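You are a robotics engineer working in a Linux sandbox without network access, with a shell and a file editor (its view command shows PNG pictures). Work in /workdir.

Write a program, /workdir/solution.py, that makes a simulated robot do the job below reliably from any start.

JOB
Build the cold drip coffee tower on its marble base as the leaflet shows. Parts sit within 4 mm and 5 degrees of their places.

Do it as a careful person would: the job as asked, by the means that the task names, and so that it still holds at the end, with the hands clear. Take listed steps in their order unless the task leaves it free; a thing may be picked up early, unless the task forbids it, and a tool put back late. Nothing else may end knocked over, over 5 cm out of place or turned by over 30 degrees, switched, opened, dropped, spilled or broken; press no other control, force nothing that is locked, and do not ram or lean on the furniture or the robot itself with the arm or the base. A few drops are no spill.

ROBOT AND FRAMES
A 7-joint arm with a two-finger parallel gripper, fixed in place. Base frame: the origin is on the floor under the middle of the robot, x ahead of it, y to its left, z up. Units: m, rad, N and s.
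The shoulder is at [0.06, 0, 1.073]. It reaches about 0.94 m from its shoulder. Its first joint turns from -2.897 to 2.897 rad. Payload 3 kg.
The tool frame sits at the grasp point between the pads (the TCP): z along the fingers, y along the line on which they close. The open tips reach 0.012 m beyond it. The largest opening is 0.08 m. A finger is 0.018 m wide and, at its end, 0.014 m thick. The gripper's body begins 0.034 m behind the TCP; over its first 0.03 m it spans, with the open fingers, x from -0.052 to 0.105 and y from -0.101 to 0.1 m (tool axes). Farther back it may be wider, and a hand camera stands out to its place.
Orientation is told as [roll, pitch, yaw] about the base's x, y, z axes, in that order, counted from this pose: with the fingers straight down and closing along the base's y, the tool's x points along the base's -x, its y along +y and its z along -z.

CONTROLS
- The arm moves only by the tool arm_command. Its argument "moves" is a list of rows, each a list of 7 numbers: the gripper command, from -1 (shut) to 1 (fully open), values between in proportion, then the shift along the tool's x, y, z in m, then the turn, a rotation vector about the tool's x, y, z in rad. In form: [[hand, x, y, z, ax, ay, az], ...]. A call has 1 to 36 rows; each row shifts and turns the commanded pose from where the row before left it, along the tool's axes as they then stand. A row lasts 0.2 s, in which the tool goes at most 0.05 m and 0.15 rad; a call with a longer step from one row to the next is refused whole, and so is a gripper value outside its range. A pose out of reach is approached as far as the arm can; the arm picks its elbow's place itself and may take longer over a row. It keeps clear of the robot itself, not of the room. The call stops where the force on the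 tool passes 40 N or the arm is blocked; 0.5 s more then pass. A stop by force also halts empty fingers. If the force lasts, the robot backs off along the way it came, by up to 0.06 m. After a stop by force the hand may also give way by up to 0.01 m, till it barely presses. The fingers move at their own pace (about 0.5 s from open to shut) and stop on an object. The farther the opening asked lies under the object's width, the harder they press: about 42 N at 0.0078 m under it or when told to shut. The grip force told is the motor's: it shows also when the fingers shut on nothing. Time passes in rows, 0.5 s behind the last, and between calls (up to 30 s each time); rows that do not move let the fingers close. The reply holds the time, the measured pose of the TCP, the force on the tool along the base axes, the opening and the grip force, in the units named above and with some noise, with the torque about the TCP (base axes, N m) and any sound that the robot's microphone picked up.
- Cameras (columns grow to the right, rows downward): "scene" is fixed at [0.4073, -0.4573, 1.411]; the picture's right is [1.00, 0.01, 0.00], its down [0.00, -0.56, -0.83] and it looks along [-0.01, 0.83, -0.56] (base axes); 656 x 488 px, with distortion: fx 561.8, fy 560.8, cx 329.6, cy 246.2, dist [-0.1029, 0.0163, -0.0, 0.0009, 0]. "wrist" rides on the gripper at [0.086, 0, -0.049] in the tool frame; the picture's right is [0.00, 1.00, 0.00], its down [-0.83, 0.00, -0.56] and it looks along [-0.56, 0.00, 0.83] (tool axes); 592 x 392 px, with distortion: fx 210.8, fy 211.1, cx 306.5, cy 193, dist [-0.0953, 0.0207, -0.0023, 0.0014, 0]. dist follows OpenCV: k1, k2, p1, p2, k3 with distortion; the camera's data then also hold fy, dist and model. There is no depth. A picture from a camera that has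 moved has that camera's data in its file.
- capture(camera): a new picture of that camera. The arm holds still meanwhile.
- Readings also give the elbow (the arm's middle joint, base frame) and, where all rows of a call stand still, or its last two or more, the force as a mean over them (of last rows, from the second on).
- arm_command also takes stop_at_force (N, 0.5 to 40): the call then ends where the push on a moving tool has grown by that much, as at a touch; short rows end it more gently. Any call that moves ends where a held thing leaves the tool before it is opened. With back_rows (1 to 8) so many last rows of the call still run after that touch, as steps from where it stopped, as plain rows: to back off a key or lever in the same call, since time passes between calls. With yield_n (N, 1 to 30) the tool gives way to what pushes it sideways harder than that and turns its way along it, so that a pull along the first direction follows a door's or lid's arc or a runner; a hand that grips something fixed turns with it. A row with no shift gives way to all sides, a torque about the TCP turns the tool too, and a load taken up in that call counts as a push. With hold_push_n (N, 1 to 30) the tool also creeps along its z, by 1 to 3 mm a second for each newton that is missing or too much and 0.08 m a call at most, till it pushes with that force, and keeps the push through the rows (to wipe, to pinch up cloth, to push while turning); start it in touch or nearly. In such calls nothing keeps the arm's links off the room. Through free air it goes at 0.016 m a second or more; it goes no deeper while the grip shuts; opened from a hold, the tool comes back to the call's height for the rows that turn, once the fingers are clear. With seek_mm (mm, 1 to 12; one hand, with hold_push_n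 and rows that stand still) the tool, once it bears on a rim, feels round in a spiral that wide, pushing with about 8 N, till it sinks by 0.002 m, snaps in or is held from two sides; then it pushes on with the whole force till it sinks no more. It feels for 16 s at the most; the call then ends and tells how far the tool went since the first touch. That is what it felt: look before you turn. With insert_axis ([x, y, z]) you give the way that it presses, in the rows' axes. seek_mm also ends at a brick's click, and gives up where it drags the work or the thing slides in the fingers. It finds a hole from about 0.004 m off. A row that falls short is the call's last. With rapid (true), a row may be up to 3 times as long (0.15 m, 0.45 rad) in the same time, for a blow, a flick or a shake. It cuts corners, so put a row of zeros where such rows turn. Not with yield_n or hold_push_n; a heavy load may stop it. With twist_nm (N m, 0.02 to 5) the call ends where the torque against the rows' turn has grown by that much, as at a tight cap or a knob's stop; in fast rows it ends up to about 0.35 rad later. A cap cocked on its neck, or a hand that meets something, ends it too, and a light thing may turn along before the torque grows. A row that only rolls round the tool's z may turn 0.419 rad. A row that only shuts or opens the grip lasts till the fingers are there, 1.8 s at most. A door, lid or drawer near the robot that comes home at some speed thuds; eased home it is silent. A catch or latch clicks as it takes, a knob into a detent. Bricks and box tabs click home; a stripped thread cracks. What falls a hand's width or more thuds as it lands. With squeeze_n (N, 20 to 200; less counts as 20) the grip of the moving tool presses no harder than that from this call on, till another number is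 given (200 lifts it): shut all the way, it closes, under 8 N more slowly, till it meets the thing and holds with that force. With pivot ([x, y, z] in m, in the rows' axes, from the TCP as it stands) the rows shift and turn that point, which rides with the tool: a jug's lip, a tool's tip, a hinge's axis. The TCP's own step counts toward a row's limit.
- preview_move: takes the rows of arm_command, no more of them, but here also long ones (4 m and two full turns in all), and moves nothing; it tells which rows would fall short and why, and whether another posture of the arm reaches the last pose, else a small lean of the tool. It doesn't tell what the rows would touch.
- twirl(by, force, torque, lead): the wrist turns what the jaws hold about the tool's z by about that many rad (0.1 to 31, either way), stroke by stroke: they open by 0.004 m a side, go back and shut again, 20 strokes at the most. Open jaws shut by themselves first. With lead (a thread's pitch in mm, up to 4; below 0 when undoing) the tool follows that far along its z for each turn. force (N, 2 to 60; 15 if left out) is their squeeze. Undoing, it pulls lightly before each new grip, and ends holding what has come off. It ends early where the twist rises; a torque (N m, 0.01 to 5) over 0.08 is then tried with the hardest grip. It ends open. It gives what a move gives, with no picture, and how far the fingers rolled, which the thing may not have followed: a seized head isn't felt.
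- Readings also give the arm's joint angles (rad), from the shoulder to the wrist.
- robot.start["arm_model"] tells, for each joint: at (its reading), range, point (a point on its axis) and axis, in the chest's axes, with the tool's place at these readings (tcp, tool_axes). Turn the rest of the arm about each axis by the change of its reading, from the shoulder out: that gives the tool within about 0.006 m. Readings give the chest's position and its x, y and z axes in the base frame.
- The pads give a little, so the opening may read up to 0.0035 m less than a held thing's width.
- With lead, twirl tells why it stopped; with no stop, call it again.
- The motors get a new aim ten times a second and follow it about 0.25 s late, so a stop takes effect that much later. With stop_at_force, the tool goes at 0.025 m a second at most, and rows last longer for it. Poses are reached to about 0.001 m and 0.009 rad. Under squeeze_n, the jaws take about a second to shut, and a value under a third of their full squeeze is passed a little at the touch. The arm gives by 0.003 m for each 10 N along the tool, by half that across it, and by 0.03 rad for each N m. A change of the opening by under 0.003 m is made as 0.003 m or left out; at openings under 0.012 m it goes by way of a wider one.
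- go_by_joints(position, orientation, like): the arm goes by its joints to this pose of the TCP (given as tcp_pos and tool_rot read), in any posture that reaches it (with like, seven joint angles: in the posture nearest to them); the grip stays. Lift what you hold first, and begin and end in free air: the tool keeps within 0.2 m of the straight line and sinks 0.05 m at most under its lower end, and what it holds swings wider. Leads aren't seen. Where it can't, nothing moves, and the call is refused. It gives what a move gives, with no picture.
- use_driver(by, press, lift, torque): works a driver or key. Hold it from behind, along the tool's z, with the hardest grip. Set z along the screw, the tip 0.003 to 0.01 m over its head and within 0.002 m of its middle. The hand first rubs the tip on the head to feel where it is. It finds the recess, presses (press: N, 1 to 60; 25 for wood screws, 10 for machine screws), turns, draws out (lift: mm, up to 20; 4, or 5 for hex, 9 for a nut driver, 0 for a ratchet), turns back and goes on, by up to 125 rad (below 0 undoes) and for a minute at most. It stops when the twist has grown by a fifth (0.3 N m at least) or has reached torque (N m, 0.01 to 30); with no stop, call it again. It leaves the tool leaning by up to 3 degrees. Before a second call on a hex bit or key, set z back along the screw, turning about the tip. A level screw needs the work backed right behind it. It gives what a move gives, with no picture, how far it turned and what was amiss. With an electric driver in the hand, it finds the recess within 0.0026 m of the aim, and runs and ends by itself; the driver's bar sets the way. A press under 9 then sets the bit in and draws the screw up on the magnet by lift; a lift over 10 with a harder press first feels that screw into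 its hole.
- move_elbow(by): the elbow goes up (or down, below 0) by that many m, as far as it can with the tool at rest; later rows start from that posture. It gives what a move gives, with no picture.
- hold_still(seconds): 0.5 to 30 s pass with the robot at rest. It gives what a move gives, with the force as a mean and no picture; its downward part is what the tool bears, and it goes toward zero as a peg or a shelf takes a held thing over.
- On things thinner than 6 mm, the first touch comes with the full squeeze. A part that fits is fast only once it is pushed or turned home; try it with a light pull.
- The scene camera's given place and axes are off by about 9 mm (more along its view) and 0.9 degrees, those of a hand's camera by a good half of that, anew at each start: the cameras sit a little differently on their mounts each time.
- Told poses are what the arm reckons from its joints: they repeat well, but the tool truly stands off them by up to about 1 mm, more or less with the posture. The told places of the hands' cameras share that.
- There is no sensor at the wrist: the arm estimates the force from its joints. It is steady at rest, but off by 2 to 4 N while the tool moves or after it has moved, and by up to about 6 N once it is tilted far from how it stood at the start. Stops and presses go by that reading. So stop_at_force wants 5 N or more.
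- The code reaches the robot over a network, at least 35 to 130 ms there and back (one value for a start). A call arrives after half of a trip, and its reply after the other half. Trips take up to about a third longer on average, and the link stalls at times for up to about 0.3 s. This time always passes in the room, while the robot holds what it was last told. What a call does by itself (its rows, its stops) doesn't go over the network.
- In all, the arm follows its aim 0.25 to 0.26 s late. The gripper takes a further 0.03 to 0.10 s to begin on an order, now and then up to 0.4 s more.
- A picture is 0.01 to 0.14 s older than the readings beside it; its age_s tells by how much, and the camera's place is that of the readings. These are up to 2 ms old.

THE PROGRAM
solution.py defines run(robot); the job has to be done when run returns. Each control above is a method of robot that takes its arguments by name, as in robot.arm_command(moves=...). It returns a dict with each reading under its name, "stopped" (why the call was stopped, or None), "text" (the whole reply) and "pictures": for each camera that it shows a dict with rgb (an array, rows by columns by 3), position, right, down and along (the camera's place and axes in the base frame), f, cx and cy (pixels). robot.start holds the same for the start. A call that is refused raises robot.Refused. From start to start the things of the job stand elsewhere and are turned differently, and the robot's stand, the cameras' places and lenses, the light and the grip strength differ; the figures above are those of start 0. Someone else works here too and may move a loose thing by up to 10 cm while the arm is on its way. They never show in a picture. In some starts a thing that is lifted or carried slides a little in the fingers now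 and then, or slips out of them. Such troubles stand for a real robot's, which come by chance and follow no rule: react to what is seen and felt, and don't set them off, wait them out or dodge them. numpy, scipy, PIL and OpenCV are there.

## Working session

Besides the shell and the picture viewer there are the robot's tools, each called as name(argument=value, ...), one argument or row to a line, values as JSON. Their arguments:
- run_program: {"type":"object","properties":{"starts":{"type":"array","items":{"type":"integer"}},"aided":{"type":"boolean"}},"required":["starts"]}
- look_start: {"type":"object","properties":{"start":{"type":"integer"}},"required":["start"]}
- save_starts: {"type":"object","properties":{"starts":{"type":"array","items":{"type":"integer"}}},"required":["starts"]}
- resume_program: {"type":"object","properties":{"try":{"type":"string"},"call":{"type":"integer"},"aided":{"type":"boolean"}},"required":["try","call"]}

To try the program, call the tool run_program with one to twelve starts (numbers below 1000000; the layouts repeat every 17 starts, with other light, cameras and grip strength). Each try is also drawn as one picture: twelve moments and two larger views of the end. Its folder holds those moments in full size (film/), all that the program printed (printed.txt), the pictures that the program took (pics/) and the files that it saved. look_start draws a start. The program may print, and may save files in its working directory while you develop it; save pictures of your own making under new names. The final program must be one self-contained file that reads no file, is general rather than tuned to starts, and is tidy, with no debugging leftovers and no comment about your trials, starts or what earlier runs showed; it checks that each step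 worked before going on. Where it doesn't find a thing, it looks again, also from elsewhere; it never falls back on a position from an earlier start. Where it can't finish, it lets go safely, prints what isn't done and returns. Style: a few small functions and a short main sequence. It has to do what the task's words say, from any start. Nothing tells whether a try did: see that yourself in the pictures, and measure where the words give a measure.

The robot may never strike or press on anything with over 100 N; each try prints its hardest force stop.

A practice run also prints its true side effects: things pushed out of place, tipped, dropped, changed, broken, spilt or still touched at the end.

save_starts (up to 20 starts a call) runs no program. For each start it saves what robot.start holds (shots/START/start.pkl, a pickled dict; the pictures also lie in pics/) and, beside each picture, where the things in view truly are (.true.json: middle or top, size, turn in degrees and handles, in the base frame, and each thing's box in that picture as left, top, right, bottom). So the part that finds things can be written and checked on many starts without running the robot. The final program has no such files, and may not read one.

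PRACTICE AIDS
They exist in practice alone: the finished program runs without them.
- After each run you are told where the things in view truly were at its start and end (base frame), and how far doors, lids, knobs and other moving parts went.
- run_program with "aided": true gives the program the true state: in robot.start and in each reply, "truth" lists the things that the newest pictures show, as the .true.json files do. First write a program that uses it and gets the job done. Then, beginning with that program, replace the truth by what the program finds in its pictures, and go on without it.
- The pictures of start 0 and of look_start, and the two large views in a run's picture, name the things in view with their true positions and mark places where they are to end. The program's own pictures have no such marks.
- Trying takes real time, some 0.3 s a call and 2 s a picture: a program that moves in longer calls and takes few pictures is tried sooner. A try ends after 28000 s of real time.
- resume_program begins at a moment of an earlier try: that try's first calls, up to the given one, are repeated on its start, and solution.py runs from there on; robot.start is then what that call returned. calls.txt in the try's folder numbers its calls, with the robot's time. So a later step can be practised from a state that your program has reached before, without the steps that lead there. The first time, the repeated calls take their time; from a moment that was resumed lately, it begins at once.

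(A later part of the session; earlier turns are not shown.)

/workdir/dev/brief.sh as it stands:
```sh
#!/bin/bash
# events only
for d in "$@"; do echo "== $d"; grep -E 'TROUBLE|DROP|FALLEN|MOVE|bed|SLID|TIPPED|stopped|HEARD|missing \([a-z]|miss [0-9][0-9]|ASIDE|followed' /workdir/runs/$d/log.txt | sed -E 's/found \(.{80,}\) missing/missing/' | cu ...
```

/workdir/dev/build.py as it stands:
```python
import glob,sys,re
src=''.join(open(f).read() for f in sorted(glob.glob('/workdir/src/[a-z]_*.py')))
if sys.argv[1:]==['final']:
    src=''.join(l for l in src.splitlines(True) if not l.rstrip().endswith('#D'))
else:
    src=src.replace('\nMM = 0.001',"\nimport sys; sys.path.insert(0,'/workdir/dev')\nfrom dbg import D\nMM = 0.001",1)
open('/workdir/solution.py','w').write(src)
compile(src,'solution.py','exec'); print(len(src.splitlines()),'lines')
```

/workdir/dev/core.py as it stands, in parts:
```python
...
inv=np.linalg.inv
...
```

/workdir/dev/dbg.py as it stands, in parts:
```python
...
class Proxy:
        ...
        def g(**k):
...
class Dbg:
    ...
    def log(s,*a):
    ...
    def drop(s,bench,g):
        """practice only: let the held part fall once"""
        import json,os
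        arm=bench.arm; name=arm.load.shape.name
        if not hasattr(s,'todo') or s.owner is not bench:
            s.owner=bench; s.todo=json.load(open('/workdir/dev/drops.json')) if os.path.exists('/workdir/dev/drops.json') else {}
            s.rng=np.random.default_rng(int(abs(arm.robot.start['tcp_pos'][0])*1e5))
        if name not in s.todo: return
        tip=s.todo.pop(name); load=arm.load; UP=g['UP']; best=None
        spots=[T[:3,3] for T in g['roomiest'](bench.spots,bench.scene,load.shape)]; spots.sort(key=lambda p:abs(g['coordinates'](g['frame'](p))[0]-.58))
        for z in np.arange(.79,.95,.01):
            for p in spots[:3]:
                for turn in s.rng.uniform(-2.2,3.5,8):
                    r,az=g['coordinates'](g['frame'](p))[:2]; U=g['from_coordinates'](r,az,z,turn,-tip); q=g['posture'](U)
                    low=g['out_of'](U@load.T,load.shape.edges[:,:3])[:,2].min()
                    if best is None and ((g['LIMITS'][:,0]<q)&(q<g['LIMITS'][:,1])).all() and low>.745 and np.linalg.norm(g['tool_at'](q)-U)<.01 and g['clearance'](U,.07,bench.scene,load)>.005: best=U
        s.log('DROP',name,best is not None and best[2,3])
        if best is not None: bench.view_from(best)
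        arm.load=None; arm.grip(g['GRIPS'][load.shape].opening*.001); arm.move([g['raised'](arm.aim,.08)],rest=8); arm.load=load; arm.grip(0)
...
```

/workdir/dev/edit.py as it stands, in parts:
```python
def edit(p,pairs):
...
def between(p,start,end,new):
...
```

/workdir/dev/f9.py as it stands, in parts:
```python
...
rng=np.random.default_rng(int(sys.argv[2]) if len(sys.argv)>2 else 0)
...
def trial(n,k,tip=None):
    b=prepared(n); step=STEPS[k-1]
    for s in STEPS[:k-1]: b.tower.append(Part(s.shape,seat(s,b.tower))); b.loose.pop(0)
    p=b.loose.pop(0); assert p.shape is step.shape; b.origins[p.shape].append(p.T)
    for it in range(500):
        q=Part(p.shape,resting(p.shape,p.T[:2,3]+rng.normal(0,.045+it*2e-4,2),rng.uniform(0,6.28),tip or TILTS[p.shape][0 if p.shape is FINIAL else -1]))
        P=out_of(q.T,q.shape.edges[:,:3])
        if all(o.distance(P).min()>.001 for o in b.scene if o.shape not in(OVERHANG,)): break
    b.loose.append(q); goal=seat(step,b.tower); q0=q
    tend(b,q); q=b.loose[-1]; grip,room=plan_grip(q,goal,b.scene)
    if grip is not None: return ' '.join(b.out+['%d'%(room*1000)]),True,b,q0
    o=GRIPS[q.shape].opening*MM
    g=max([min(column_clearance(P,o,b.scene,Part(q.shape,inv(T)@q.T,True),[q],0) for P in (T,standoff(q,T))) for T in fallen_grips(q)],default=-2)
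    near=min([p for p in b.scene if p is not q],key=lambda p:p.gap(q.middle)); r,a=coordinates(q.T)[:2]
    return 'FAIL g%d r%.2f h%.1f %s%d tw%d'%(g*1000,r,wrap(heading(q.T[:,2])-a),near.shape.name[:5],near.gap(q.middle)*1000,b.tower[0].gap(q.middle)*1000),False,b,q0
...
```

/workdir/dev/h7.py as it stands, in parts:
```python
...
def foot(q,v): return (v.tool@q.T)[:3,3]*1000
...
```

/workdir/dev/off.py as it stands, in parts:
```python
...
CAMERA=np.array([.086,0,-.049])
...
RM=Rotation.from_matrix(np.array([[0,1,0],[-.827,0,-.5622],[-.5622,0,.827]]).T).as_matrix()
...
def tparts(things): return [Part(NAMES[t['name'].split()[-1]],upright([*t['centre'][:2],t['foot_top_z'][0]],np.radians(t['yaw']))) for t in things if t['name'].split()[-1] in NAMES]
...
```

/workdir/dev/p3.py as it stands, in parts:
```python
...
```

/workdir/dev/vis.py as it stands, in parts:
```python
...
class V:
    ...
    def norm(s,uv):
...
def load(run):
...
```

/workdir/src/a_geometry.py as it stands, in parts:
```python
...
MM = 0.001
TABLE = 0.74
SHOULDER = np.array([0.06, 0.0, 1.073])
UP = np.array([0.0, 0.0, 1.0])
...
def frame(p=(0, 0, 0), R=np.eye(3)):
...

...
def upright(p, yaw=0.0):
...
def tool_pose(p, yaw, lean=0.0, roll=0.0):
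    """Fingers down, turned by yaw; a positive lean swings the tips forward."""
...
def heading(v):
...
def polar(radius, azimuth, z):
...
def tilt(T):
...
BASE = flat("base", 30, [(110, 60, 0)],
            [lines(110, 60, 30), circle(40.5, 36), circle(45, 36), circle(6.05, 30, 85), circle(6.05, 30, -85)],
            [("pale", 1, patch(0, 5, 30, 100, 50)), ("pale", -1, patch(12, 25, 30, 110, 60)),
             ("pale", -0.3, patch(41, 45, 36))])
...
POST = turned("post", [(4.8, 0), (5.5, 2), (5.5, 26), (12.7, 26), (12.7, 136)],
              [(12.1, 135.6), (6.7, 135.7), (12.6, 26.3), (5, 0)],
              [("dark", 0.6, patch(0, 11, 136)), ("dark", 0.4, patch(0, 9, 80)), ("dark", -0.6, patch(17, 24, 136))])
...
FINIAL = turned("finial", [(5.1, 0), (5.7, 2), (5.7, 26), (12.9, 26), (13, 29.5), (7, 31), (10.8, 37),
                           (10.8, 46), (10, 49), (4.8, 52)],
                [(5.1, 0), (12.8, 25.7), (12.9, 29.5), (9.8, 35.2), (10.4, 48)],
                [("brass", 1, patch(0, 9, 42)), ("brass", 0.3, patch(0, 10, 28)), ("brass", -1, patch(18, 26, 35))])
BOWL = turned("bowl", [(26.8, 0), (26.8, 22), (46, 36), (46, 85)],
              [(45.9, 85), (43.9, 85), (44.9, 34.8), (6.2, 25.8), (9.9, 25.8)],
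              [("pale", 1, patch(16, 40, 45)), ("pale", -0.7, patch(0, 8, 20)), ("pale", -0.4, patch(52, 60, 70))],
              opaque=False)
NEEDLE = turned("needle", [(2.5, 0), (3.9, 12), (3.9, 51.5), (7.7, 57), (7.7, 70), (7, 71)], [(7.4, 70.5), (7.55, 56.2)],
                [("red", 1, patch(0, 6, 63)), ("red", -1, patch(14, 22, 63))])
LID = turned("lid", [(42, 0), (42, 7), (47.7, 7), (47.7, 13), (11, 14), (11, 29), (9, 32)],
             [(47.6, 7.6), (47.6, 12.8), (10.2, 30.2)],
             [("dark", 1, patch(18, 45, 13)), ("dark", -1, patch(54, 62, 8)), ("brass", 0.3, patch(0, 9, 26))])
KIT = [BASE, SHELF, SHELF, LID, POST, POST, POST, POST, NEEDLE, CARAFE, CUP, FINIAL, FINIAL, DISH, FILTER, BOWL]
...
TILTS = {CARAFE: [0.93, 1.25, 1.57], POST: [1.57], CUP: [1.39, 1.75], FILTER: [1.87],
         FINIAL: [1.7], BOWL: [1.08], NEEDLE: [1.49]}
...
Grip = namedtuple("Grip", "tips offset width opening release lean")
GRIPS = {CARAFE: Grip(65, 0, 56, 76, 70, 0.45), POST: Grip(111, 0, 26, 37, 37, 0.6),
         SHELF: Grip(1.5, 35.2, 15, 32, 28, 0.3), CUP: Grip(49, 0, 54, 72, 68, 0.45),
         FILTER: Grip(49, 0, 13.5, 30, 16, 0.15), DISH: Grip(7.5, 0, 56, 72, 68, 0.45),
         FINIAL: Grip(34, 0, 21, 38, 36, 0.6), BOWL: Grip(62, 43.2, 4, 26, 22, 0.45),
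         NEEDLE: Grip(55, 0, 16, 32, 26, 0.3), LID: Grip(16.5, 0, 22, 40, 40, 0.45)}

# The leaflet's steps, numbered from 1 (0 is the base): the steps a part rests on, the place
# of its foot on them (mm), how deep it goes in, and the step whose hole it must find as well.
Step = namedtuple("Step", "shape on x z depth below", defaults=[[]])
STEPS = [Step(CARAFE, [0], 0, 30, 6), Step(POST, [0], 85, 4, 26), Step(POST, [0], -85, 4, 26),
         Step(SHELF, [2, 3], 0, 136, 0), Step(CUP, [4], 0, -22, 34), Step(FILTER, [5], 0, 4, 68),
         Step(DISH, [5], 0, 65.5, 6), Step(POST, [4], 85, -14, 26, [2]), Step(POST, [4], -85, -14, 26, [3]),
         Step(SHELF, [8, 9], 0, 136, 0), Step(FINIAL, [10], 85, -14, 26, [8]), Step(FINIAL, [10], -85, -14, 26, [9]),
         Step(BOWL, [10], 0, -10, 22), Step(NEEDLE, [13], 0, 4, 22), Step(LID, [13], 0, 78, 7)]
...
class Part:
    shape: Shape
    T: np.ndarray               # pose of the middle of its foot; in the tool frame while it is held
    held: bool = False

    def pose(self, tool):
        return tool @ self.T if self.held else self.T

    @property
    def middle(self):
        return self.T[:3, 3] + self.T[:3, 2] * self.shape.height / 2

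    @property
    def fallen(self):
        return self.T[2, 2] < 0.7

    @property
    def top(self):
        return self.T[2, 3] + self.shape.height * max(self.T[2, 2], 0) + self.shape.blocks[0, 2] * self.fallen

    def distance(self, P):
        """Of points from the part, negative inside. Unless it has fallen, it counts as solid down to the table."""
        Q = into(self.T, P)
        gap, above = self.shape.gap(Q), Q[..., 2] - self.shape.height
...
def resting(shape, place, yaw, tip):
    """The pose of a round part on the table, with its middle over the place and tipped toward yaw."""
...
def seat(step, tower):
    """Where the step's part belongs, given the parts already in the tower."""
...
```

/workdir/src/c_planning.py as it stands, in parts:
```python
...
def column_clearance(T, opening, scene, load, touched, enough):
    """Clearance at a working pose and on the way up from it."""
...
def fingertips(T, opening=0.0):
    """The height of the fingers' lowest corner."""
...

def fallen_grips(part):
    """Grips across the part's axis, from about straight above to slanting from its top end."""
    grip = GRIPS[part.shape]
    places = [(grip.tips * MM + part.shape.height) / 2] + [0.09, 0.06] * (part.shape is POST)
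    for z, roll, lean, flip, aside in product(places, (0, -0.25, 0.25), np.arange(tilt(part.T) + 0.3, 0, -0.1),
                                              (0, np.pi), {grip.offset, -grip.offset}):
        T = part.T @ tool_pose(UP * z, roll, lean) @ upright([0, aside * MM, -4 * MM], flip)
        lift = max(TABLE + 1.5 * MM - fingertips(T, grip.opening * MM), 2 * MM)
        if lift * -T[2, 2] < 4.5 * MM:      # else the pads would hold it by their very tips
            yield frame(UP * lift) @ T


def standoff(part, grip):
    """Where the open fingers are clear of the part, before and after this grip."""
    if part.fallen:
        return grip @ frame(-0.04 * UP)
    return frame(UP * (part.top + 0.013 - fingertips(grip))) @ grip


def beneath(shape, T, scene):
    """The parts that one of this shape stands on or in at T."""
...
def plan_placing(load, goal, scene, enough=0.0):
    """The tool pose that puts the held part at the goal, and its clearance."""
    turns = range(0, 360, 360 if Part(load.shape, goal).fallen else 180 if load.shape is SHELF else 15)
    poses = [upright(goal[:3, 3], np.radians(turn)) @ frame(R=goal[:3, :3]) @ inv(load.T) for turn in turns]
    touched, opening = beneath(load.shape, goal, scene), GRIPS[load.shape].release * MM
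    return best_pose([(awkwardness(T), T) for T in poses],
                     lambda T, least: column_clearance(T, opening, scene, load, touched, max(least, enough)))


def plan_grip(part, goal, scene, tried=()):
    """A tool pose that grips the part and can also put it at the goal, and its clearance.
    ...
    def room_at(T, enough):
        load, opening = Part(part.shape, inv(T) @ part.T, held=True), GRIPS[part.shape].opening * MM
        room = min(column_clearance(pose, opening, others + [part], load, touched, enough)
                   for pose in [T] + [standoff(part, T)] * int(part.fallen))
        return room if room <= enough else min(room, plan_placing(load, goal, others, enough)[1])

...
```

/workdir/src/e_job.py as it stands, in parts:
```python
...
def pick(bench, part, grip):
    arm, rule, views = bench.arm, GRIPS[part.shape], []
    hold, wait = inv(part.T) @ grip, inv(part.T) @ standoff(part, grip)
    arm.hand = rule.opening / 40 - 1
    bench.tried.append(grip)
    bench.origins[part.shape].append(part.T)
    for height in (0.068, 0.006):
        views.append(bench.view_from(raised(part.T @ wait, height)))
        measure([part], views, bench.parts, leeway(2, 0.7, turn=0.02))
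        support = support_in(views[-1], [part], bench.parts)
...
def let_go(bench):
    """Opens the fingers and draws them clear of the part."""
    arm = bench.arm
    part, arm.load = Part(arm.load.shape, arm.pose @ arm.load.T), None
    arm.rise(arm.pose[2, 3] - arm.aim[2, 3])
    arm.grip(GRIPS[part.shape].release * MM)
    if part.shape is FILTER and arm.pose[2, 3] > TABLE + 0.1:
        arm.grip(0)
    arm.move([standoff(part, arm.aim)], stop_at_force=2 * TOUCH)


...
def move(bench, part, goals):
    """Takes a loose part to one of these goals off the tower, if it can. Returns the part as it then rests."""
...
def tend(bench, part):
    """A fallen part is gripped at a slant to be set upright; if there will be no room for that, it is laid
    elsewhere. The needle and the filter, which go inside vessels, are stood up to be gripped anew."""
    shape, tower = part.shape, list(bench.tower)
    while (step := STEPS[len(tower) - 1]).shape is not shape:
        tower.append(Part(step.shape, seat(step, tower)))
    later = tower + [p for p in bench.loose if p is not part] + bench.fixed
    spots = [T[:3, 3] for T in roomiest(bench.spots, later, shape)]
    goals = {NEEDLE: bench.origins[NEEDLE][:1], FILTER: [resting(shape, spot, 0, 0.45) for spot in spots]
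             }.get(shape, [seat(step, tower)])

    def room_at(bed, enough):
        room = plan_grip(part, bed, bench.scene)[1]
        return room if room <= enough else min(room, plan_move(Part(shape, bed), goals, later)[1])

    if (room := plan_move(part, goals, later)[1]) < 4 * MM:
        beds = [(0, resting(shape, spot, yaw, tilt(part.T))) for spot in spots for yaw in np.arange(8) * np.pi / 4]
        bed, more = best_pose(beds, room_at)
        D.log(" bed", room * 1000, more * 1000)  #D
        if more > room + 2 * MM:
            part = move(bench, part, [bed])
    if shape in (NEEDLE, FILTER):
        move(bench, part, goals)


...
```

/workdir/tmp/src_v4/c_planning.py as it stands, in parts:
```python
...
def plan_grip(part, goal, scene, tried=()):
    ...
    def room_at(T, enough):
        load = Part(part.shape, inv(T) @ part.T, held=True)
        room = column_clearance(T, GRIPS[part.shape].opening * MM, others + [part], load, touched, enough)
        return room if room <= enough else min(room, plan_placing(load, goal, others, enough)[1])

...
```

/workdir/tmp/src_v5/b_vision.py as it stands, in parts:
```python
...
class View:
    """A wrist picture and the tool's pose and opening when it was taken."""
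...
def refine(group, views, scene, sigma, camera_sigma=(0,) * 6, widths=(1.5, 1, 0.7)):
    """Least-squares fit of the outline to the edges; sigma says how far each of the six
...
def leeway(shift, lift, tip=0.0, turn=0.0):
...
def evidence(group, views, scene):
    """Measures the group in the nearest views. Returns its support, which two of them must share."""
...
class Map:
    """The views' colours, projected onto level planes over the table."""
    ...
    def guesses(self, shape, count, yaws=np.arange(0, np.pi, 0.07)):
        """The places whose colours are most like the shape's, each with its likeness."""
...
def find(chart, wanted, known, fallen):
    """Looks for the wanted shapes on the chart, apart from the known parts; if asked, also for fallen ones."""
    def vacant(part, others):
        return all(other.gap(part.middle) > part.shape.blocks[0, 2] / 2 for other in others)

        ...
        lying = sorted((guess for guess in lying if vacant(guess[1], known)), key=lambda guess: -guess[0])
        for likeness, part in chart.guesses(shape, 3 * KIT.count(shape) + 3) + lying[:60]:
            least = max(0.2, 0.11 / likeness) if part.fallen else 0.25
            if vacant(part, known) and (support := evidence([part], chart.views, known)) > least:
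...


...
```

```bash
cd /workdir/dev; cat > e1.py <<'EOF'
from edit import *
edit('src/a_geometry.py',[
('''         NEEDLE: Grip(55, 0, 16, 32, 26, 0.3), LID: Grip(16.5, 0, 22, 40, 40, 0.45)}
''','''         NEEDLE: Grip(55, 0, 16, 32, 26, 0.3), LID: Grip(16.5, 0, 22, 40, 40, 0.45)}
# These parts, once fallen, can also be taken by the foot, to be laid out better.
FOOT_GRIPS = {BOWL: Grip(9, 0, 54, 72, 68, 0), FINIAL: Grip(10, 0, 11, 30, 24, 0)}
'''),
('''    @property
    def top(self):''','''    @property
    def rule(self):
        """Of a held part: the grip that it is held by."""
        by_foot = self.shape in FOOT_GRIPS and inv(self.T)[2, 3] < 20 * MM
        return (FOOT_GRIPS if by_foot else GRIPS)[self.shape]

    @property
    def top(self):''')])
between('src/c_planning.py','def fallen_grips(part):','def standoff(','''def fallen_grips(part):
    """Grips across the part's axis, from straight above or slanting from either end."""
    grip, leans = GRIPS[part.shape], tilt(part.T) + np.arange(-9, 10) * 0.1
    places = [(grip.tips + part.shape.height / MM) / 2] + [90, 60] * (part.shape is POST)
    ways = list(product([grip], places, leans[(leans > 0) & (leans < 2.4)]))
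    if foot := FOOT_GRIPS.get(part.shape):
        ways += product([foot], [foot.tips], leans[leans > 1.6])
    for (grip, z, lean), roll, flip in product(ways, (0, -0.25, 0.25), (0, np.pi)):
        for aside in {grip.offset, -grip.offset}:
            T = part.T @ tool_pose(UP * z * MM, roll, lean) @ upright([0, aside * MM, -4 * MM], flip)
            lift = max(TABLE + 1.5 * MM - fingertips(T, grip.opening * MM), 2 * MM)
            if lift * -T[2, 2] < 4.5 * MM:      # else the pads would hold it by their very tips
                yield frame(UP * lift) @ T


''')
edit('src/c_planning.py',[
('beneath(load.shape, goal, scene), GRIPS[load.shape].release * MM','beneath(load.shape, goal, scene), load.rule.release * MM'),
('''        load, opening = Part(part.shape, inv(T) @ part.T, held=True), GRIPS[part.shape].opening * MM
        room = min(column_clearance(pose, opening, others''','''        load = Part(part.shape, inv(T) @ part.T, held=True)
        room = min(column_clearance(pose, load.rule.opening * MM, others''')])
edit('src/e_job.py',[
('arm, rule, views = bench.arm, GRIPS[part.shape], []','arm, rule, views = bench.arm, Part(part.shape, inv(grip) @ part.T, held=True).rule, []'),
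('''    part, arm.load = Part(arm.load.shape, arm.pose @ arm.load.T), None
''','''    part, rule, arm.load = Part(arm.load.shape, arm.pose @ arm.load.T), arm.load.rule, None
'''),
('arm.grip(GRIPS[part.shape].release * MM)','arm.grip(rule.release * MM)'),
('''        beds = [(0, resting(shape, spot, yaw, tilt(part.T))) for spot in spots for yaw in np.arange(8) * np.pi / 4]
''','''        tip = min(TILTS[shape], key=lambda tip: abs(tip - tilt(part.T)))
        beds = [(0, resting(shape, spot, yaw, tip)) for spot in spots for yaw in np.arange(8) * np.pi / 4]
''')])
edit('src/b_vision.py',[
('''        for likeness, part in chart.guesses(shape, 3 * KIT.count(shape) + 3) + lying[:60]:
''','''        standing = chart.guesses(shape, 3 * KIT.count(shape) + 3)
        if fallen and shape is FINIAL:      # it can also come to stand on its head
            standing += [(likeness, Part(shape, resting(shape, part.middle, 0, np.pi))) for likeness, part in standing]
        for likeness, part in standing + lying[:60]:
''')])
EOF
python3 e1.py; cat edit.py; grep -n "^def standoff" -B3 -A2 ../src/c_planning.py
cat > n3.py <<'EOF'
from off import *
def from_pics(run,nums,mount):
    out=[]
    for n in nums:
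        j=json.load(open(f'../runs/{run}/pics/{n:03d}_wrist.json')); j['rgb']=cv2.imread(f'../runs/{run}/pics/{n:03d}_wrist.png')[...,::-1]
        R=Rotation.from_matrix(np.c_[j['right'],j['down'],j['along']]).as_matrix()
        v=View(j,frame(j['position'],R)@inv(frame(CAMERA,RM)),0.0,mount); v.raw=j['rgb']; out.append(v)
    return out
def setup(run):
    nums=sorted(int(f.split('/')[-1][:-10]) for f in glob.glob(f'../runs/{run}/pics/*_wrist.png')); nums=[n for n in nums if n]
    mount=frame(CAMERA,RM); L=from_pics(run,nums[:15],mount); az=np.median([heading(v.tool[:3,3]-SHOULDER) for v in L[:9]])
    table=np.array([[polar(r,az+a,TABLE) for a in np.arange(-.6,.6,.02)] for r in np.arange(.42,.7,.01)])
    chart=lambda vs:Map(vs,polar(.6,az,0),.66,table); base=chart(L[:9]).guesses(BASE,1)[0][1]
    print('cal',refine([base],L,[],leeway(10,5,0,.1),[.005]*3+[.012]*3,(8,8,5,3,2,1,.7,.7)),base.T[:3,3]); return mount,chart,base
if __name__=='__main__':
    mount,chart,base=setup('032_start153')
    for nums in([631,635,639,643],[666,670,674,678],[691,695,699,703]):
        vs=from_pics('032_start153',nums,mount); c=chart(vs)
        for tip in(0,np.pi):
            p=Part(FINIAL,resting(FINIAL,[.607,.409],0,tip)); print(round(tip),round(evidence([p],vs,[]),2),p.middle,end='; ')
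        print([(p.middle,round(tilt(p.T),2)) for p in find(c,[FINIAL],[base],True)])
EOF
OMP_NUM_THREADS=1 timeout 400 python3 n3.py
```

```text
def edit(p,pairs):
    p='/workdir/'+p; s=open(p).read()
    for a,b in pairs:
        assert s.count(a)==1,(p,a,s.count(a))
        s=s.replace(a,b)
    open(p,'w').write(s)
def between(p,start,end,new):
    p='/workdir/'+p; s=open(p).read(); a=s.index(start); b=s.index(end,a+1)
    open(p,'w').write(s[:a]+new+s[b:])
171-                yield frame(UP * lift) @ T
172-
173-
174:def standoff(part, grip):
175-    """Where the open fingers are clear of the part, before and after this grip."""
176-    if part.fallen:
cal 0.5836942818793579 [0.4291 0.4355 0.7384]
0 0.28 [0.6071 0.4096 0.7641]; 3 0.39 [0.6068 0.41   0.765 ]; [(array([0.6068, 0.41  , 0.7653]), np.float64(3.14))]
0 0.27 [0.6072 0.4093 0.7626]; 3 0.33 [0.6069 0.4095 0.7652]; [(array([0.6068, 0.4096, 0.7649]), np.float64(3.14))]
0 0.26 [0.6072 0.4097 0.7632]; 3 0.32 [0.6068 0.4098 0.7648]; [(array([0.6069, 0.4098, 0.7652]), np.float64(3.14))]
```

```bash
cd /workdir/dev; cat > n4.py <<'EOF'
from off import *
R=[]
for tag,nm,vs,tr,az in pickle.load(open('../tmp/drops.pkl','rb')):
    F=[t for t in tr if 'finial' in t['name'] and t['tilt']<5 and t['centre'][2]<.772 and norm(np.array(t['centre'][:2])-vs[0][1][:2,3])<.16]
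    if not F: continue
    views=[View(p,tool,0.0,m) for p,tool,m in vs]
    for t in F:
        known=[k for k in tparts([u for u in tr if u is not t and u['tilt']<10]) if k.shape in KIT]
        R.append([norm(np.array(t['centre'][:2])-vs[0][1][:2,3])]+[evidence([Part(FINIAL,resting(FINIAL,t['centre'],0,tip))],views,known) for tip in(0,np.pi)])
R=np.array(R); print(len(R)); print(np.round(R[np.argsort(R[:,1]-R[:,2])][:14],2).tolist(),np.median(R,0))
EOF
OMP_NUM_THREADS=1 timeout 400 python3 n4.py
```

```text
17
[[0.07, 0.4, 0.34], [0.07, 0.38, 0.31], [0.11, 0.39, 0.31], [0.16, 0.35, 0.26], [0.08, 0.4, 0.3], [0.05, 0.4, 0.27], [0.07, 0.46, 0.3], [0.06, 0.5, 0.3], [0.15, 0.46, 0.25], [0.08, 0.51, 0.31], [0.0, 0.41, 0.2], [0.1, 0.48, 0.27], [0.0, 0.49, 0.28], [0.09, 0.52, 0.31]] [0.0752 0.4629 0.2987]
```

```bash
cd /workdir/dev; cat > e1.py <<'EOF'
from edit import *
edit('dev/f9.py',[("    b.loose.append(q); goal=seat(step,b.tower); q0=q\n","""    if k==11 and plan_grip(q,seat(step,b.tower),b.scene)[0] is None:
        b.loose.append(q); tend(b,q); q=b.loose.pop()
        if plan_grip(q,seat(step,b.tower),b.scene)[0] is None: b.tower.append(Part(FINIAL,seat(step,b.tower))); b.loose.pop(0); step=STEPS[11]
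    b.loose.append(q); goal=seat(step,b.tower); q0=q
"""),("    o=GRIPS[q.shape].opening*MM\n",""),("column_clearance(P,o,b.scene","column_clearance(P,Part(q.shape,inv(T)@q.T,True).rule.opening*MM,b.scene")])
EOF
python3 e1.py; export OMP_NUM_THREADS=1; (timeout 3000 python3 f9.py 11,12 > ../tmp/f9a.txt 2>&1; timeout 1000 python3 f9.py 12 0 3.1416 >> ../tmp/f9a.txt 2>&1 ) & timeout 560 python3 f9.py 13; cat ../tmp/f9a.txt
```

```text
== 13 bowl 12 / 14 215 s: m8 13 | 5 | m7 8 | 16 | 16 | 16 | m11 16 | 5 | FAIL g-4 r0.77 h0.2 lid62 tw208 | FAIL g0 r0.80 h0.4 card'69 tw225 | 13 | 5 | 16 | 5
```

```bash
sleep 420; cat /workdir/tmp/f9a.txt; pgrep -f f9.py
```

```text
== 11 finial 12 / 14 446 s: m5 9 | m2 9 | FAIL g-34 r0.78 h2.7 card'58 tw127 | m21 9 | m23 9 | m29 9 | FAIL g-2 r0.59 h-0.1 card'59 tw134 | 5 | m34 9 | m0 5 | m24 9 | m29 9 | m18 9 | m7 9
10596
10598
```

```bash
cd /workdir/dev; cat > e1.py <<'EOF'
from edit import *
edit('dev/dbg.py',[("        tip=s.todo.pop(name); load=arm.load;","""        if s.todo[name]=='fall':
            key=(name,len(bench.tower)); s.done=getattr(s,'done',set())
            if (id(bench),key) in s.done or g['STEPS'][len(bench.tower)-1].shape.name!=name: return
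            s.done.add((id(bench),key)); load=arm.load; h=s.rng.uniform(.08,.19); s.log('DROP',name,h)
            arm.move([g['raised'](arm.aim,h)]); arm.load=None; arm.hand=min(load.rule.opening/40-.8,1)
            arm.move([g['raised'](arm.aim,.05)],rest=5); arm.load=load; arm.grip(0); return
        tip=s.todo.pop(name); load=arm.load;""")])
EOF
python3 e1.py; echo '{"finial":"fall","bowl":"fall"}' > drops.json; sleep 400; cat /workdir/tmp/f9a.txt | tail -n +2; pgrep -f f9.py
```

```text
== 12 finial 12 / 14 329 s: m19 9 | 4 | m21 9 | m0 9 | m2 9 | 5 | FAIL g-3 r0.61 h-0.2 card'51 tw135 | m16 9 | 9 | m6 9 | FAIL g-2 r0.79 h-2.9 rack34 tw402 | m1 1 | m12 9 | m12 9
10738
10739
```

```bash
cd /workdir; for i in $(seq 50); do pgrep -f f9.py >/dev/null || break; sleep 10; done; tail -n +3 tmp/f9a.txt; python3 dev/build.py
```

```text
== 12 finial 4 / 14 415 s: FAIL g20 r0.52 h2.5 base42 tw42 | m2 9 | m13 9 | FAIL g0 r0.56 h0.5 base19 tw19 | FAIL g19 r0.39 h-0.1 base80 tw80 | FAIL g10 r0.70 h2.9 card'21 tw277 | FAIL g-2 r0.70 h0.8 card'40 tw257 | FAIL g9 r0.77 h2.6 card'25 tw112 | m13 9 | FAIL g30 r0.44 h2.9 base50 tw50 | FAIL g24 r0.81 h-1.6 card'25 tw455 | m4 9 | FAIL g21 r0.53 h-1.5 rack49 tw147 | FAIL g30 r0.66 h3.1 card'67 tw366
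1406 lines
```

run_program(
  starts=[166,167,168,169,170,171],
  aided=true,
)

```text
start 166: the program ran to its end; ended at 951 s after 663 calls; force stops 0; side effects: none; picture: runs/035_start166/film.png
truly, at the start (base frame, m): marble tower base middle [0.494, 0.506, 0.758], turned 44.0 degrees; walnut post middle [0.68, 0.461, 0.81], turned -45.0 degrees; walnut post middle [0.716, 0.426, 0.81], turned -45.0 degrees; walnut post middle [0.751, 0.39, 0.81], turned -45.0 degrees; walnut post middle [0.786, 0.355, 0.81], turned -45.0 degrees; walnut ring shelf middle [0.643, 0.288, 0.746], turned -47.0 degrees; brass finial middle [0.372, 0.413, 0.766], turned -4.0 degrees; walnut ring shelf middle [0.536, 0.241, 0.746], turned 136.0 degrees; brass finial middle [0.829, 0.312, 0.766], turned 79.0 degrees; small glass carafe middle [0.421, 0.636, 0.781], turned -116.0 degrees; glass grounds cup middle [0.254, 0.553, 0.776], turned -47.0 degrees; steel filter disc middle [0.28, 0.452, 0.768], turned -156.0 degrees; white drip dish middle [0.137, 0.602, 0.749], turned -48.0 degrees; glass water bowl middle [0.233, 0.809, 0.782], turned 135.0 degrees; red valve needle middle [0.73, 0.335, 0.775], turned -45.0 degrees; walnut tower lid middle [0.101, 0.76, 0.756], turned 35.0 degrees
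truly, at the end (base frame, m): marble tower base middle [0.494, 0.506, 0.758], turned 44.0 degrees; walnut post middle [0.433, 0.447, 0.934], turned -29.0 degrees; walnut post middle [0.555, 0.565, 0.934], turned -90.0 degrees; walnut post middle [0.433, 0.446, 0.812], turned -60.0 degrees; walnut ring shelf middle [0.495, 0.506, 1.008], turned 45.0 degrees; brass finial middle [0.555, 0.565, 1.014], turned 43.0 degrees; walnut ring shelf middle [0.494, 0.506, 0.886], turned -136.0 degrees; brass finial middle [0.836, 0.344, 0.753], turned -177.0 degrees; small glass carafe middle [0.494, 0.506, 0.811], turned -131.0 degrees; glass grounds cup middle [0.493, 0.506, 0.894], turned -77.0 degrees; steel filter disc middle [0.493, 0.505, 0.891], turned -172.0 degrees; white drip dish middle [0.494, 0.506, 0.932], turned -77.0 degrees; glass water bowl middle [0.233, 0.809, 0.782], turned 135.0 degrees; red valve needle middle [0.73, 0.335, 0.775], turned -45.0 degrees; walnut tower lid middle [0.101, 0.76, 0.756], turned 35.0 degrees
Not done, because no finial was found within reach: finial, bowl, needle, lid

start 167: the program ran to its end; ended at 1223 s after 827 calls; force stops 0; side effects: dt bowl was dropped, not set down; dt finial was dropped, not set down; picture: runs/035_start167/film.png
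truly, at the start (base frame, m): marble tower base middle [0.38, 0.575, 0.758], turned 134.0 degrees; walnut post middle [0.562, 0.45, 0.81], turned -47.0 degrees; walnut post middle [0.596, 0.414, 0.81], turned -47.0 degrees; walnut post middle [0.631, 0.377, 0.81], turned -47.0 degrees; walnut post middle [0.665, 0.341, 0.81], turned -47.0 degrees; walnut ring shelf middle [0.505, 0.202, 0.746], turned 45.0 degrees; brass finial middle [0.262, 0.528, 0.766], turned 26.0 degrees; walnut ring shelf middle [0.313, 0.289, 0.746], turned 138.0 degrees; brass finial middle [0.306, 0.491, 0.766], turned -148.0 degrees; small glass carafe middle [0.133, 0.635, 0.781], turned 153.0 degrees; glass grounds cup middle [0.361, 0.413, 0.776], turned 168.0 degrees; steel filter disc middle [0.128, 0.492, 0.768], turned -24.0 degrees; white drip dish middle [0.019, 0.592, 0.749], turned -81.0 degrees; glass water bowl middle [0.151, 0.81, 0.782], turned -40.0 degrees; red valve needle middle [0.609, 0.322, 0.775], turned -47.0 degrees; walnut tower lid middle [-0.011, 0.732, 0.756], turned 128.0 degrees
truly, at the end (base frame, m): marble tower base middle [0.38, 0.575, 0.758], turned 134.0 degrees; walnut post middle [0.438, 0.514, 0.934], turned -33.0 degrees; walnut post middle [0.321, 0.637, 0.934], turned -60.0 degrees; walnut post middle [0.438, 0.514, 0.812], turned -76.0 degrees; walnut post middle [0.321, 0.637, 0.812], turned -62.0 degrees; walnut ring shelf middle [0.38, 0.575, 0.886], turned 134.0 degrees; brass finial middle [0.438, 0.514, 1.014], turned -33.0 degrees; walnut ring shelf middle [0.38, 0.575, 1.008], turned 134.0 degrees; brass finial middle [0.321, 0.636, 1.014], turned -133.0 degrees; small glass carafe middle [0.38, 0.575, 0.811], turned 138.0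 degrees; glass grounds cup middle [0.38, 0.575, 0.894], turned 168.0 degrees; steel filter disc middle [0.379, 0.575, 0.89], turned -55.0 degrees; white drip dish middle [0.38, 0.575, 0.932], turned -111.0 degrees; glass water bowl middle [0.379, 0.576, 1.034], turned 91.0 degrees; red valve needle middle [0.379, 0.576, 1.031], turned -17.0 degrees; walnut tower lid middle [0.379, 0.576, 1.086], turned 98.0 degrees

start 168: the program ran to its end; ended at 997 s after 654 calls; force stops 0; side effects: none; picture: runs/035_start168/film.png
truly, at the start (base frame, m): marble tower base middle [0.276, 0.561, 0.758], turned 35.0 degrees; walnut post middle [0.557, 0.436, 0.81], turned -42.0 degrees; walnut post middle [0.594, 0.403, 0.81], turned -42.0 degrees; walnut post middle [0.631, 0.369, 0.81], turned -42.0 degrees; walnut post middle [0.668, 0.335, 0.81], turned -42.0 degrees; walnut ring shelf middle [0.516, 0.276, 0.746], turned -42.0 degrees; brass finial middle [0.472, 0.545, 0.766], turned 22.0 degrees; walnut ring shelf middle [0.345, 0.28, 0.746], turned 140.0 degrees; brass finial middle [0.454, 0.463, 0.766], turned -125.0 degrees; small glass carafe middle [0.207, 0.717, 0.781], turned -46.0 degrees; glass grounds cup middle [0.134, 0.632, 0.776], turned 140.0 degrees; steel filter disc middle [0.078, 0.554, 0.768], turned 172.0 degrees; white drip dish middle [0.014, 0.616, 0.749], turned -137.0 degrees; glass water bowl middle [0.149, 0.812, 0.782], turned -44.0 degrees; red valve needle middle [0.613, 0.312, 0.775], turned -42.0 degrees; walnut tower lid middle [-0.012, 0.759, 0.756], turned 126.0 degrees
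truly, at the end (base frame, m): marble tower base middle [0.276, 0.561, 0.758], turned 35.0 degrees; walnut post middle [0.346, 0.61, 0.812], turned 48.0 degrees; walnut post middle [0.206, 0.513, 0.812], turned 3.0 degrees; walnut post middle [0.346, 0.61, 0.934], turned 16.0 degrees; walnut post middle [0.206, 0.513, 0.934], turned 2.0 degrees; walnut ring shelf middle [0.276, 0.561, 1.008], turned 35.0 degrees; brass finial middle [0.501, 0.631, 0.753], turned -134.0 degrees; walnut ring shelf middle [0.276, 0.561, 0.886], turned -145.0 degrees; brass finial middle [0.346, 0.61, 1.014], turned 61.0 degrees; small glass carafe middle [0.276, 0.561, 0.811], turned -63.0 degrees; glass grounds cup middle [0.275, 0.561, 0.894], turned 125.0 degrees; white drip dish middle [0.276, 0.561, 0.932], turned -168.0 degrees; glass water bowl middle [0.149, 0.812, 0.782], turned -44.0 degrees; red valve needle middle [0.613, 0.312, 0.775], turned -42.0 degrees; walnut tower lid middle [-0.012, 0.759, 0.756], turned 126.0 degrees
Not done, because no finial was found within reach: finial, bowl, needle, lid

start 169: the program ran to its end; ended at 1212 s after 805 calls; force stops 0; side effects: dt finial was dropped, not set down; dt bowl was dropped, not set down; dt finial was dropped, not set down; picture: runs/035_start169/film.png
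truly, at the start (base frame, m): marble tower base middle [0.606, 0.141, 0.758], turned 95.0 degrees; walnut post middle [0.661, -0.054, 0.81], turned -90.0 degrees; walnut post middle [0.661, -0.104, 0.81], turned -90.0 degrees; walnut post middle [0.661, -0.154, 0.81], turned -90.0 degrees; walnut post middle [0.661, -0.204, 0.81], turned -90.0 degrees; walnut ring shelf middle [0.524, -0.144, 0.746], turned -89.0 degrees; brass finial middle [0.452, 0.131, 0.766], turned -45.0 degrees; walnut ring shelf middle [0.413, -0.096, 0.746], turned -87.0 degrees; brass finial middle [0.581, -0.339, 0.766], turned -18.0 degrees; small glass carafe middle [0.501, 0.335, 0.781], turned 164.0 degrees; glass grounds cup middle [0.372, 0.244, 0.776], turned 112.0 degrees; steel filter disc middle [0.442, 0.06, 0.768], turned -132.0 degrees; white drip dish middle [0.379, 0.499, 0.749], turned 2.0 degrees; glass water bowl middle [0.613, 0.444, 0.782], turned -178.0 degrees; red valve needle middle [0.607, -0.179, 0.775], turned -90.0 degrees; walnut tower lid middle [0.494, 0.505, 0.756], turned -99.0 degrees
truly, at the end (base frame, m): marble tower base middle [0.606, 0.141, 0.758], turned 95.0 degrees; walnut post middle [0.614, 0.056, 0.812], turned -16.0 degrees; walnut post middle [0.614, 0.057, 0.934], turned -77.0 degrees; walnut post middle [0.599, 0.226, 0.934], turned -105.0 degrees; walnut post middle [0.599, 0.226, 0.812], turned -91.0 degrees; walnut ring shelf middle [0.607, 0.141, 1.008], turned -85.0 degrees; brass finial middle [0.614, 0.056, 1.014], turned 104.0 degrees; walnut ring shelf middle [0.607, 0.141, 0.886], turned -85.0 degrees; brass finial middle [0.599, 0.226, 1.014], turned 59.0 degrees; small glass carafe middle [0.607, 0.141, 0.811], turned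 154.0 degrees; glass grounds cup middle [0.606, 0.141, 0.894], turned 65.0 degrees; steel filter disc middle [0.607, 0.141, 0.89], turned -131.0 degrees; white drip dish middle [0.606, 0.142, 0.932], turned -26.0 degrees; glass water bowl middle [0.662, 0.504, 0.781], turned -82.0 degrees; red valve needle middle [0.607, -0.179, 0.775], turned -90.0 degrees; walnut tower lid middle [0.494, 0.506, 0.756], turned -98.0 degrees
Not done, because no bowl was found within reach: bowl, needle, lid

start 170: the program ran to its end; ended at 1030 s after 678 calls; force stops 0; side effects: none; picture: runs/035_start170/film.png
truly, at the start (base frame, m): marble tower base middle [0.429, 0.436, 0.758], turned 84.0 degrees; walnut post middle [0.692, 0.449, 0.81], turned -44.0 degrees; walnut post middle [0.728, 0.414, 0.81], turned -44.0 degrees; walnut post middle [0.764, 0.38, 0.81], turned -44.0 degrees; walnut post middle [0.8, 0.345, 0.81], turned -44.0 degrees; walnut ring shelf middle [0.711, 0.231, 0.746], turned -44.0 degrees; brass finial middle [0.497, 0.609, 0.766], turned -15.0 degrees; walnut ring shelf middle [0.583, 0.196, 0.746], turned -44.0 degrees; brass finial middle [0.583, 0.343, 0.766], turned 32.0 degrees; small glass carafe middle [0.329, 0.614, 0.781], turned 41.0 degrees; glass grounds cup middle [0.582, 0.562, 0.776], turned -130.0 degrees; steel filter disc middle [0.126, 0.609, 0.768], turned 71.0 degrees; white drip dish middle [0.22, 0.523, 0.749], turned 168.0 degrees; glass water bowl middle [0.423, 0.693, 0.782], turned -37.0 degrees; red valve needle middle [0.745, 0.324, 0.775], turned -44.0 degrees; walnut tower lid middle [0.224, 0.674, 0.756], turned -40.0 degrees
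truly, at the end (base frame, m): marble tower base middle [0.429, 0.436, 0.758], turned 84.0 degrees; walnut post middle [0.439, 0.52, 0.812], turned 1.0 degrees; walnut post middle [0.42, 0.351, 0.812], turned 1.0 degrees; walnut post middle [0.439, 0.521, 0.934], turned 32.0 degrees; walnut post middle [0.42, 0.351, 0.934], turned -30.0 degrees; walnut ring shelf middle [0.431, 0.436, 1.008], turned 84.0 degrees; walnut ring shelf middle [0.43, 0.436, 0.886], turned 84.0 degrees; brass finial middle [0.439, 0.521, 1.014], turned 91.0 degrees; small glass carafe middle [0.429, 0.436, 0.811], turned 25.0 degrees; glass grounds cup middle [0.43, 0.435, 0.894], turned -129.0 degrees; steel filter disc middle [0.43, 0.435, 0.89], turned 42.0 degrees; white drip dish middle [0.43, 0.435, 0.932], turned 139.0 degrees; glass water bowl middle [0.423, 0.693, 0.782], turned -37.0 degrees; red valve needle middle [0.745, 0.324, 0.775], turned -44.0 degrees; walnut tower lid middle [0.224, 0.674, 0.756], turned -40.0 degrees
Not done, because no finial was found within reach: finial, bowl, needle, lid

start 171: the program ran to its end; ended at 1207 s after 866 calls; force stops 0; side effects: dt bowl was dropped, not set down; dt finial was dropped, not set down; picture: runs/035_start171/film.png
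truly, at the start (base frame, m): marble tower base middle [0.284, 0.522, 0.758], turned -42.0 degrees; walnut post middle [0.576, 0.439, 0.81], turned -45.0 degrees; walnut post middle [0.612, 0.403, 0.81], turned -45.0 degrees; walnut post middle [0.647, 0.368, 0.81], turned -45.0 degrees; walnut post middle [0.683, 0.333, 0.81], turned -45.0 degrees; walnut ring shelf middle [0.534, 0.256, 0.746], turned -43.0 degrees; brass finial middle [0.495, 0.456, 0.766], turned -10.0 degrees; walnut ring shelf middle [0.423, 0.22, 0.746], turned -41.0 degrees; brass finial middle [0.701, 0.212, 0.766], turned 51.0 degrees; small glass carafe middle [0.319, 0.675, 0.781], turned 134.0 degrees; glass grounds cup middle [0.169, 0.437, 0.776], turned 72.0 degrees; steel filter disc middle [0.278, 0.36, 0.768], turned -178.0 degrees; white drip dish middle [0.032, 0.595, 0.749], turned -34.0 degrees; glass water bowl middle [0.155, 0.646, 0.782], turned 135.0 degrees; red valve needle middle [0.627, 0.312, 0.775], turned -45.0 degrees; walnut tower lid middle [0.078, 0.745, 0.756], turned 117.0 degrees
truly, at the end (base frame, m): marble tower base middle [0.284, 0.522, 0.758], turned -42.0 degrees; walnut post middle [0.348, 0.466, 0.934], turned -28.0 degrees; walnut post middle [0.221, 0.579, 0.934], turned -59.0 degrees; walnut post middle [0.348, 0.466, 0.812], turned -104.0 degrees; walnut post middle [0.221, 0.579, 0.812], turned -91.0 degrees; walnut ring shelf middle [0.284, 0.522, 1.008], turned -41.0 degrees; brass finial middle [0.221, 0.578, 1.014], turned -39.0 degrees; walnut ring shelf middle [0.285, 0.522, 0.886], turned -42.0 degrees; brass finial middle [0.348, 0.466, 1.014], turned -81.0 degrees; small glass carafe middle [0.284, 0.522, 0.811], turned 133.0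 degrees; glass grounds cup middle [0.284, 0.521, 0.894], turned 58.0 degrees; steel filter disc middle [0.284, 0.521, 0.89], turned -164.0 degrees; white drip dish middle [0.284, 0.521, 0.932], turned -34.0 degrees; glass water bowl middle [0.283, 0.522, 1.034], turned 17.0 degrees; red valve needle middle [0.283, 0.522, 1.031], turned 1.0 degrees; walnut tower lid middle [0.283, 0.523, 1.086], turned 101.0 degrees
```

```bash
cd /workdir; dev/brief.sh $(ls runs | grep ^035) | grep -v SLID | cut -c1-130
```

```text
== 035_start166
70 TROUBLE the carafe is not where it was
525 DROP finial 0.168
527 HEARD thud
528 TROUBLE the finial has slipped out of the fingers
544 found ((finial FALLEN <0.4 0.1 0.5 T97>)) missing ()
544  bed -1000 -1000
588  bed -1000 -1000
588 TROUBLE no finial was found within reach
604  bed -1000 -1000
604 TROUBLE no finial was found within reach
622  bed -1000 -1000
622 TROUBLE no finial was found within reach
640  bed -1000 -1000
640 TROUBLE no finial was found within reach
658  bed -1000 -1000
658 TROUBLE no finial was found within reach
== 035_start167
488 DROP finial 0.152
490 HEARD thud
491 TROUBLE the finial has slipped out of the fingers
507 found ((finial FALLEN <0.0 1.1 0.9 T97>)) missing ()
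507  bed -1000 9.65
507 STEP 0 finial MOVE 17.9 [0.45 -0.10]
599 DROP finial 0.169
601 HEARD thud
602 TROUBLE the finial has slipped out of the fingers
618 found ((finial FALLEN <-0.1 -0.1 0.5 T97>)) missing ()
687 DROP bowl 0.135
689 HEARD thud
690 TROUBLE the bowl has slipped out of the fingers
707 found ((bowl FALLEN <-0.3 -0.4 -0.4 T62>)) missing ()
== 035_start168
492 DROP finial 0.11
494 HEARD thud
495 TROUBLE the finial has slipped out of the fingers
511 found ((finial FALLEN <-0.7 -0.3 -0.7 T97>)) missing ()
511  bed -1000 -1000
517 TROUBLE the finial is not where it was
533 found ((finial FALLEN <-0.8 0.2 0.0 T97>)) missing ()
533  bed 2.47 2.47
533  bed -1000 -1000
578  bed -1000 -1000
578 TROUBLE no finial was found within reach
595  bed -1000 -1000
595 TROUBLE no finial was found within reach
613  bed -1000 -1000
613 TROUBLE no finial was found within reach
631  bed -1000 -1000
631 TROUBLE no finial was found within reach
649  bed -1000 -1000
649 TROUBLE no finial was found within reach
== 035_start169
70 TROUBLE the carafe is not where it was
86 tower followed <0.2 0.2 0.4 y0.2>
265 stopped in row 1: the held thing left the tool; the commanded pose is now the measured one [0.80 -0.20 -1.70] [0.37 0.24 0.84]
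265 TROUBLE the cup has slipped out of the fingers
557 DROP finial 0.116
559 HEARD thud
560 TROUBLE the finial has slipped out of the fingers
637 DROP finial 0.182
639 HEARD thud
640 TROUBLE the finial has slipped out of the fingers
656 found ((finial FALLEN <0.2 -0.5 0.7 T97>)) missing ()
727 DROP bowl 0.0945
729 HEARD thud
730 TROUBLE the bowl has slipped out of the fingers
746 found ((bowl FALLEN <1.3 -0.8 1.7 T63>)) missing ()
746  bed -1000 -1000
746 TROUBLE no bowl was found within reach
764  bed -1000 -1000
764 TROUBLE no bowl was found within reach
782  bed -1000 -1000
782 TROUBLE no bowl was found within reach
800  bed -1000 -1000
800 TROUBLE no bowl was found within reach
== 035_start170
64 STEP 0 finial MOVE 14 [1.26 -0.00]
539 DROP finial 0.116
541 HEARD thud
542 TROUBLE the finial has slipped out of the fingers
558 found ((finial FALLEN <0.6 -0.0 -0.2 T97>)) missing ()
558  bed -1000 -1000
603  bed -1000 -1000
603 TROUBLE no finial was found within reach
619  bed -1000 -1000
619 TROUBLE no finial was found within reach
637  bed -1000 -1000
637 TROUBLE no finial was found within reach
655  bed -1000 -1000
655 TROUBLE no finial was found within reach
673  bed -1000 -1000
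673 TROUBLE no finial was found within reach
== 035_start171
518 DROP finial 0.14
520 HEARD thud
521 TROUBLE the finial has slipped out of the fingers
537 found ((finial FALLEN <-0.2 -0.3 0.5 T97>)) missing ()
537  bed -1000 8.87
537 STEP 0 finial MOVE 8.87 [0.46 0.40]
639 DROP finial 0.165
641 HEARD thud
642 TROUBLE the finial has slipped out of the fingers
658 found ((finial FALLEN <0.1 -0.4 0.1 T97>)) missing ()
722 DROP bowl 0.153
724 HEARD thud
725 TROUBLE the bowl has slipped out of the fingers
741 found ((bowl FALLEN <0.3 -0.2 0.0 T62>)) missing ()
```

```bash
cd /workdir; python3 - <<'EOF'
import cv2,glob,numpy as np
ims=[]
for s in (166,168,169,170):
    f=sorted(glob.glob(f'runs/035_start{s}/film/*')); 
    im=cv2.imread([x for x in f if 'scene' in x or True][11]); print(f[-4:],im.shape) if s==166 else 0
    h,w=im.shape[:2]; ims.append(cv2.resize(im[:int(h*.66),int(w*.15):int(w*.9)],(640,420),interpolation=cv2.INTER_CUBIC))
cv2.imwrite('tmp/a.png',np.vstack([np.hstack(ims[:2]),np.hstack(ims[2:])]))
EOF
```

```text
['runs/035_start166/film/08_510s.png', 'runs/035_start166/film/09_702s.png', 'runs/035_start166/film/10_821s.png', 'runs/035_start166/film/11_951s.png'] (400, 640, 3)
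```

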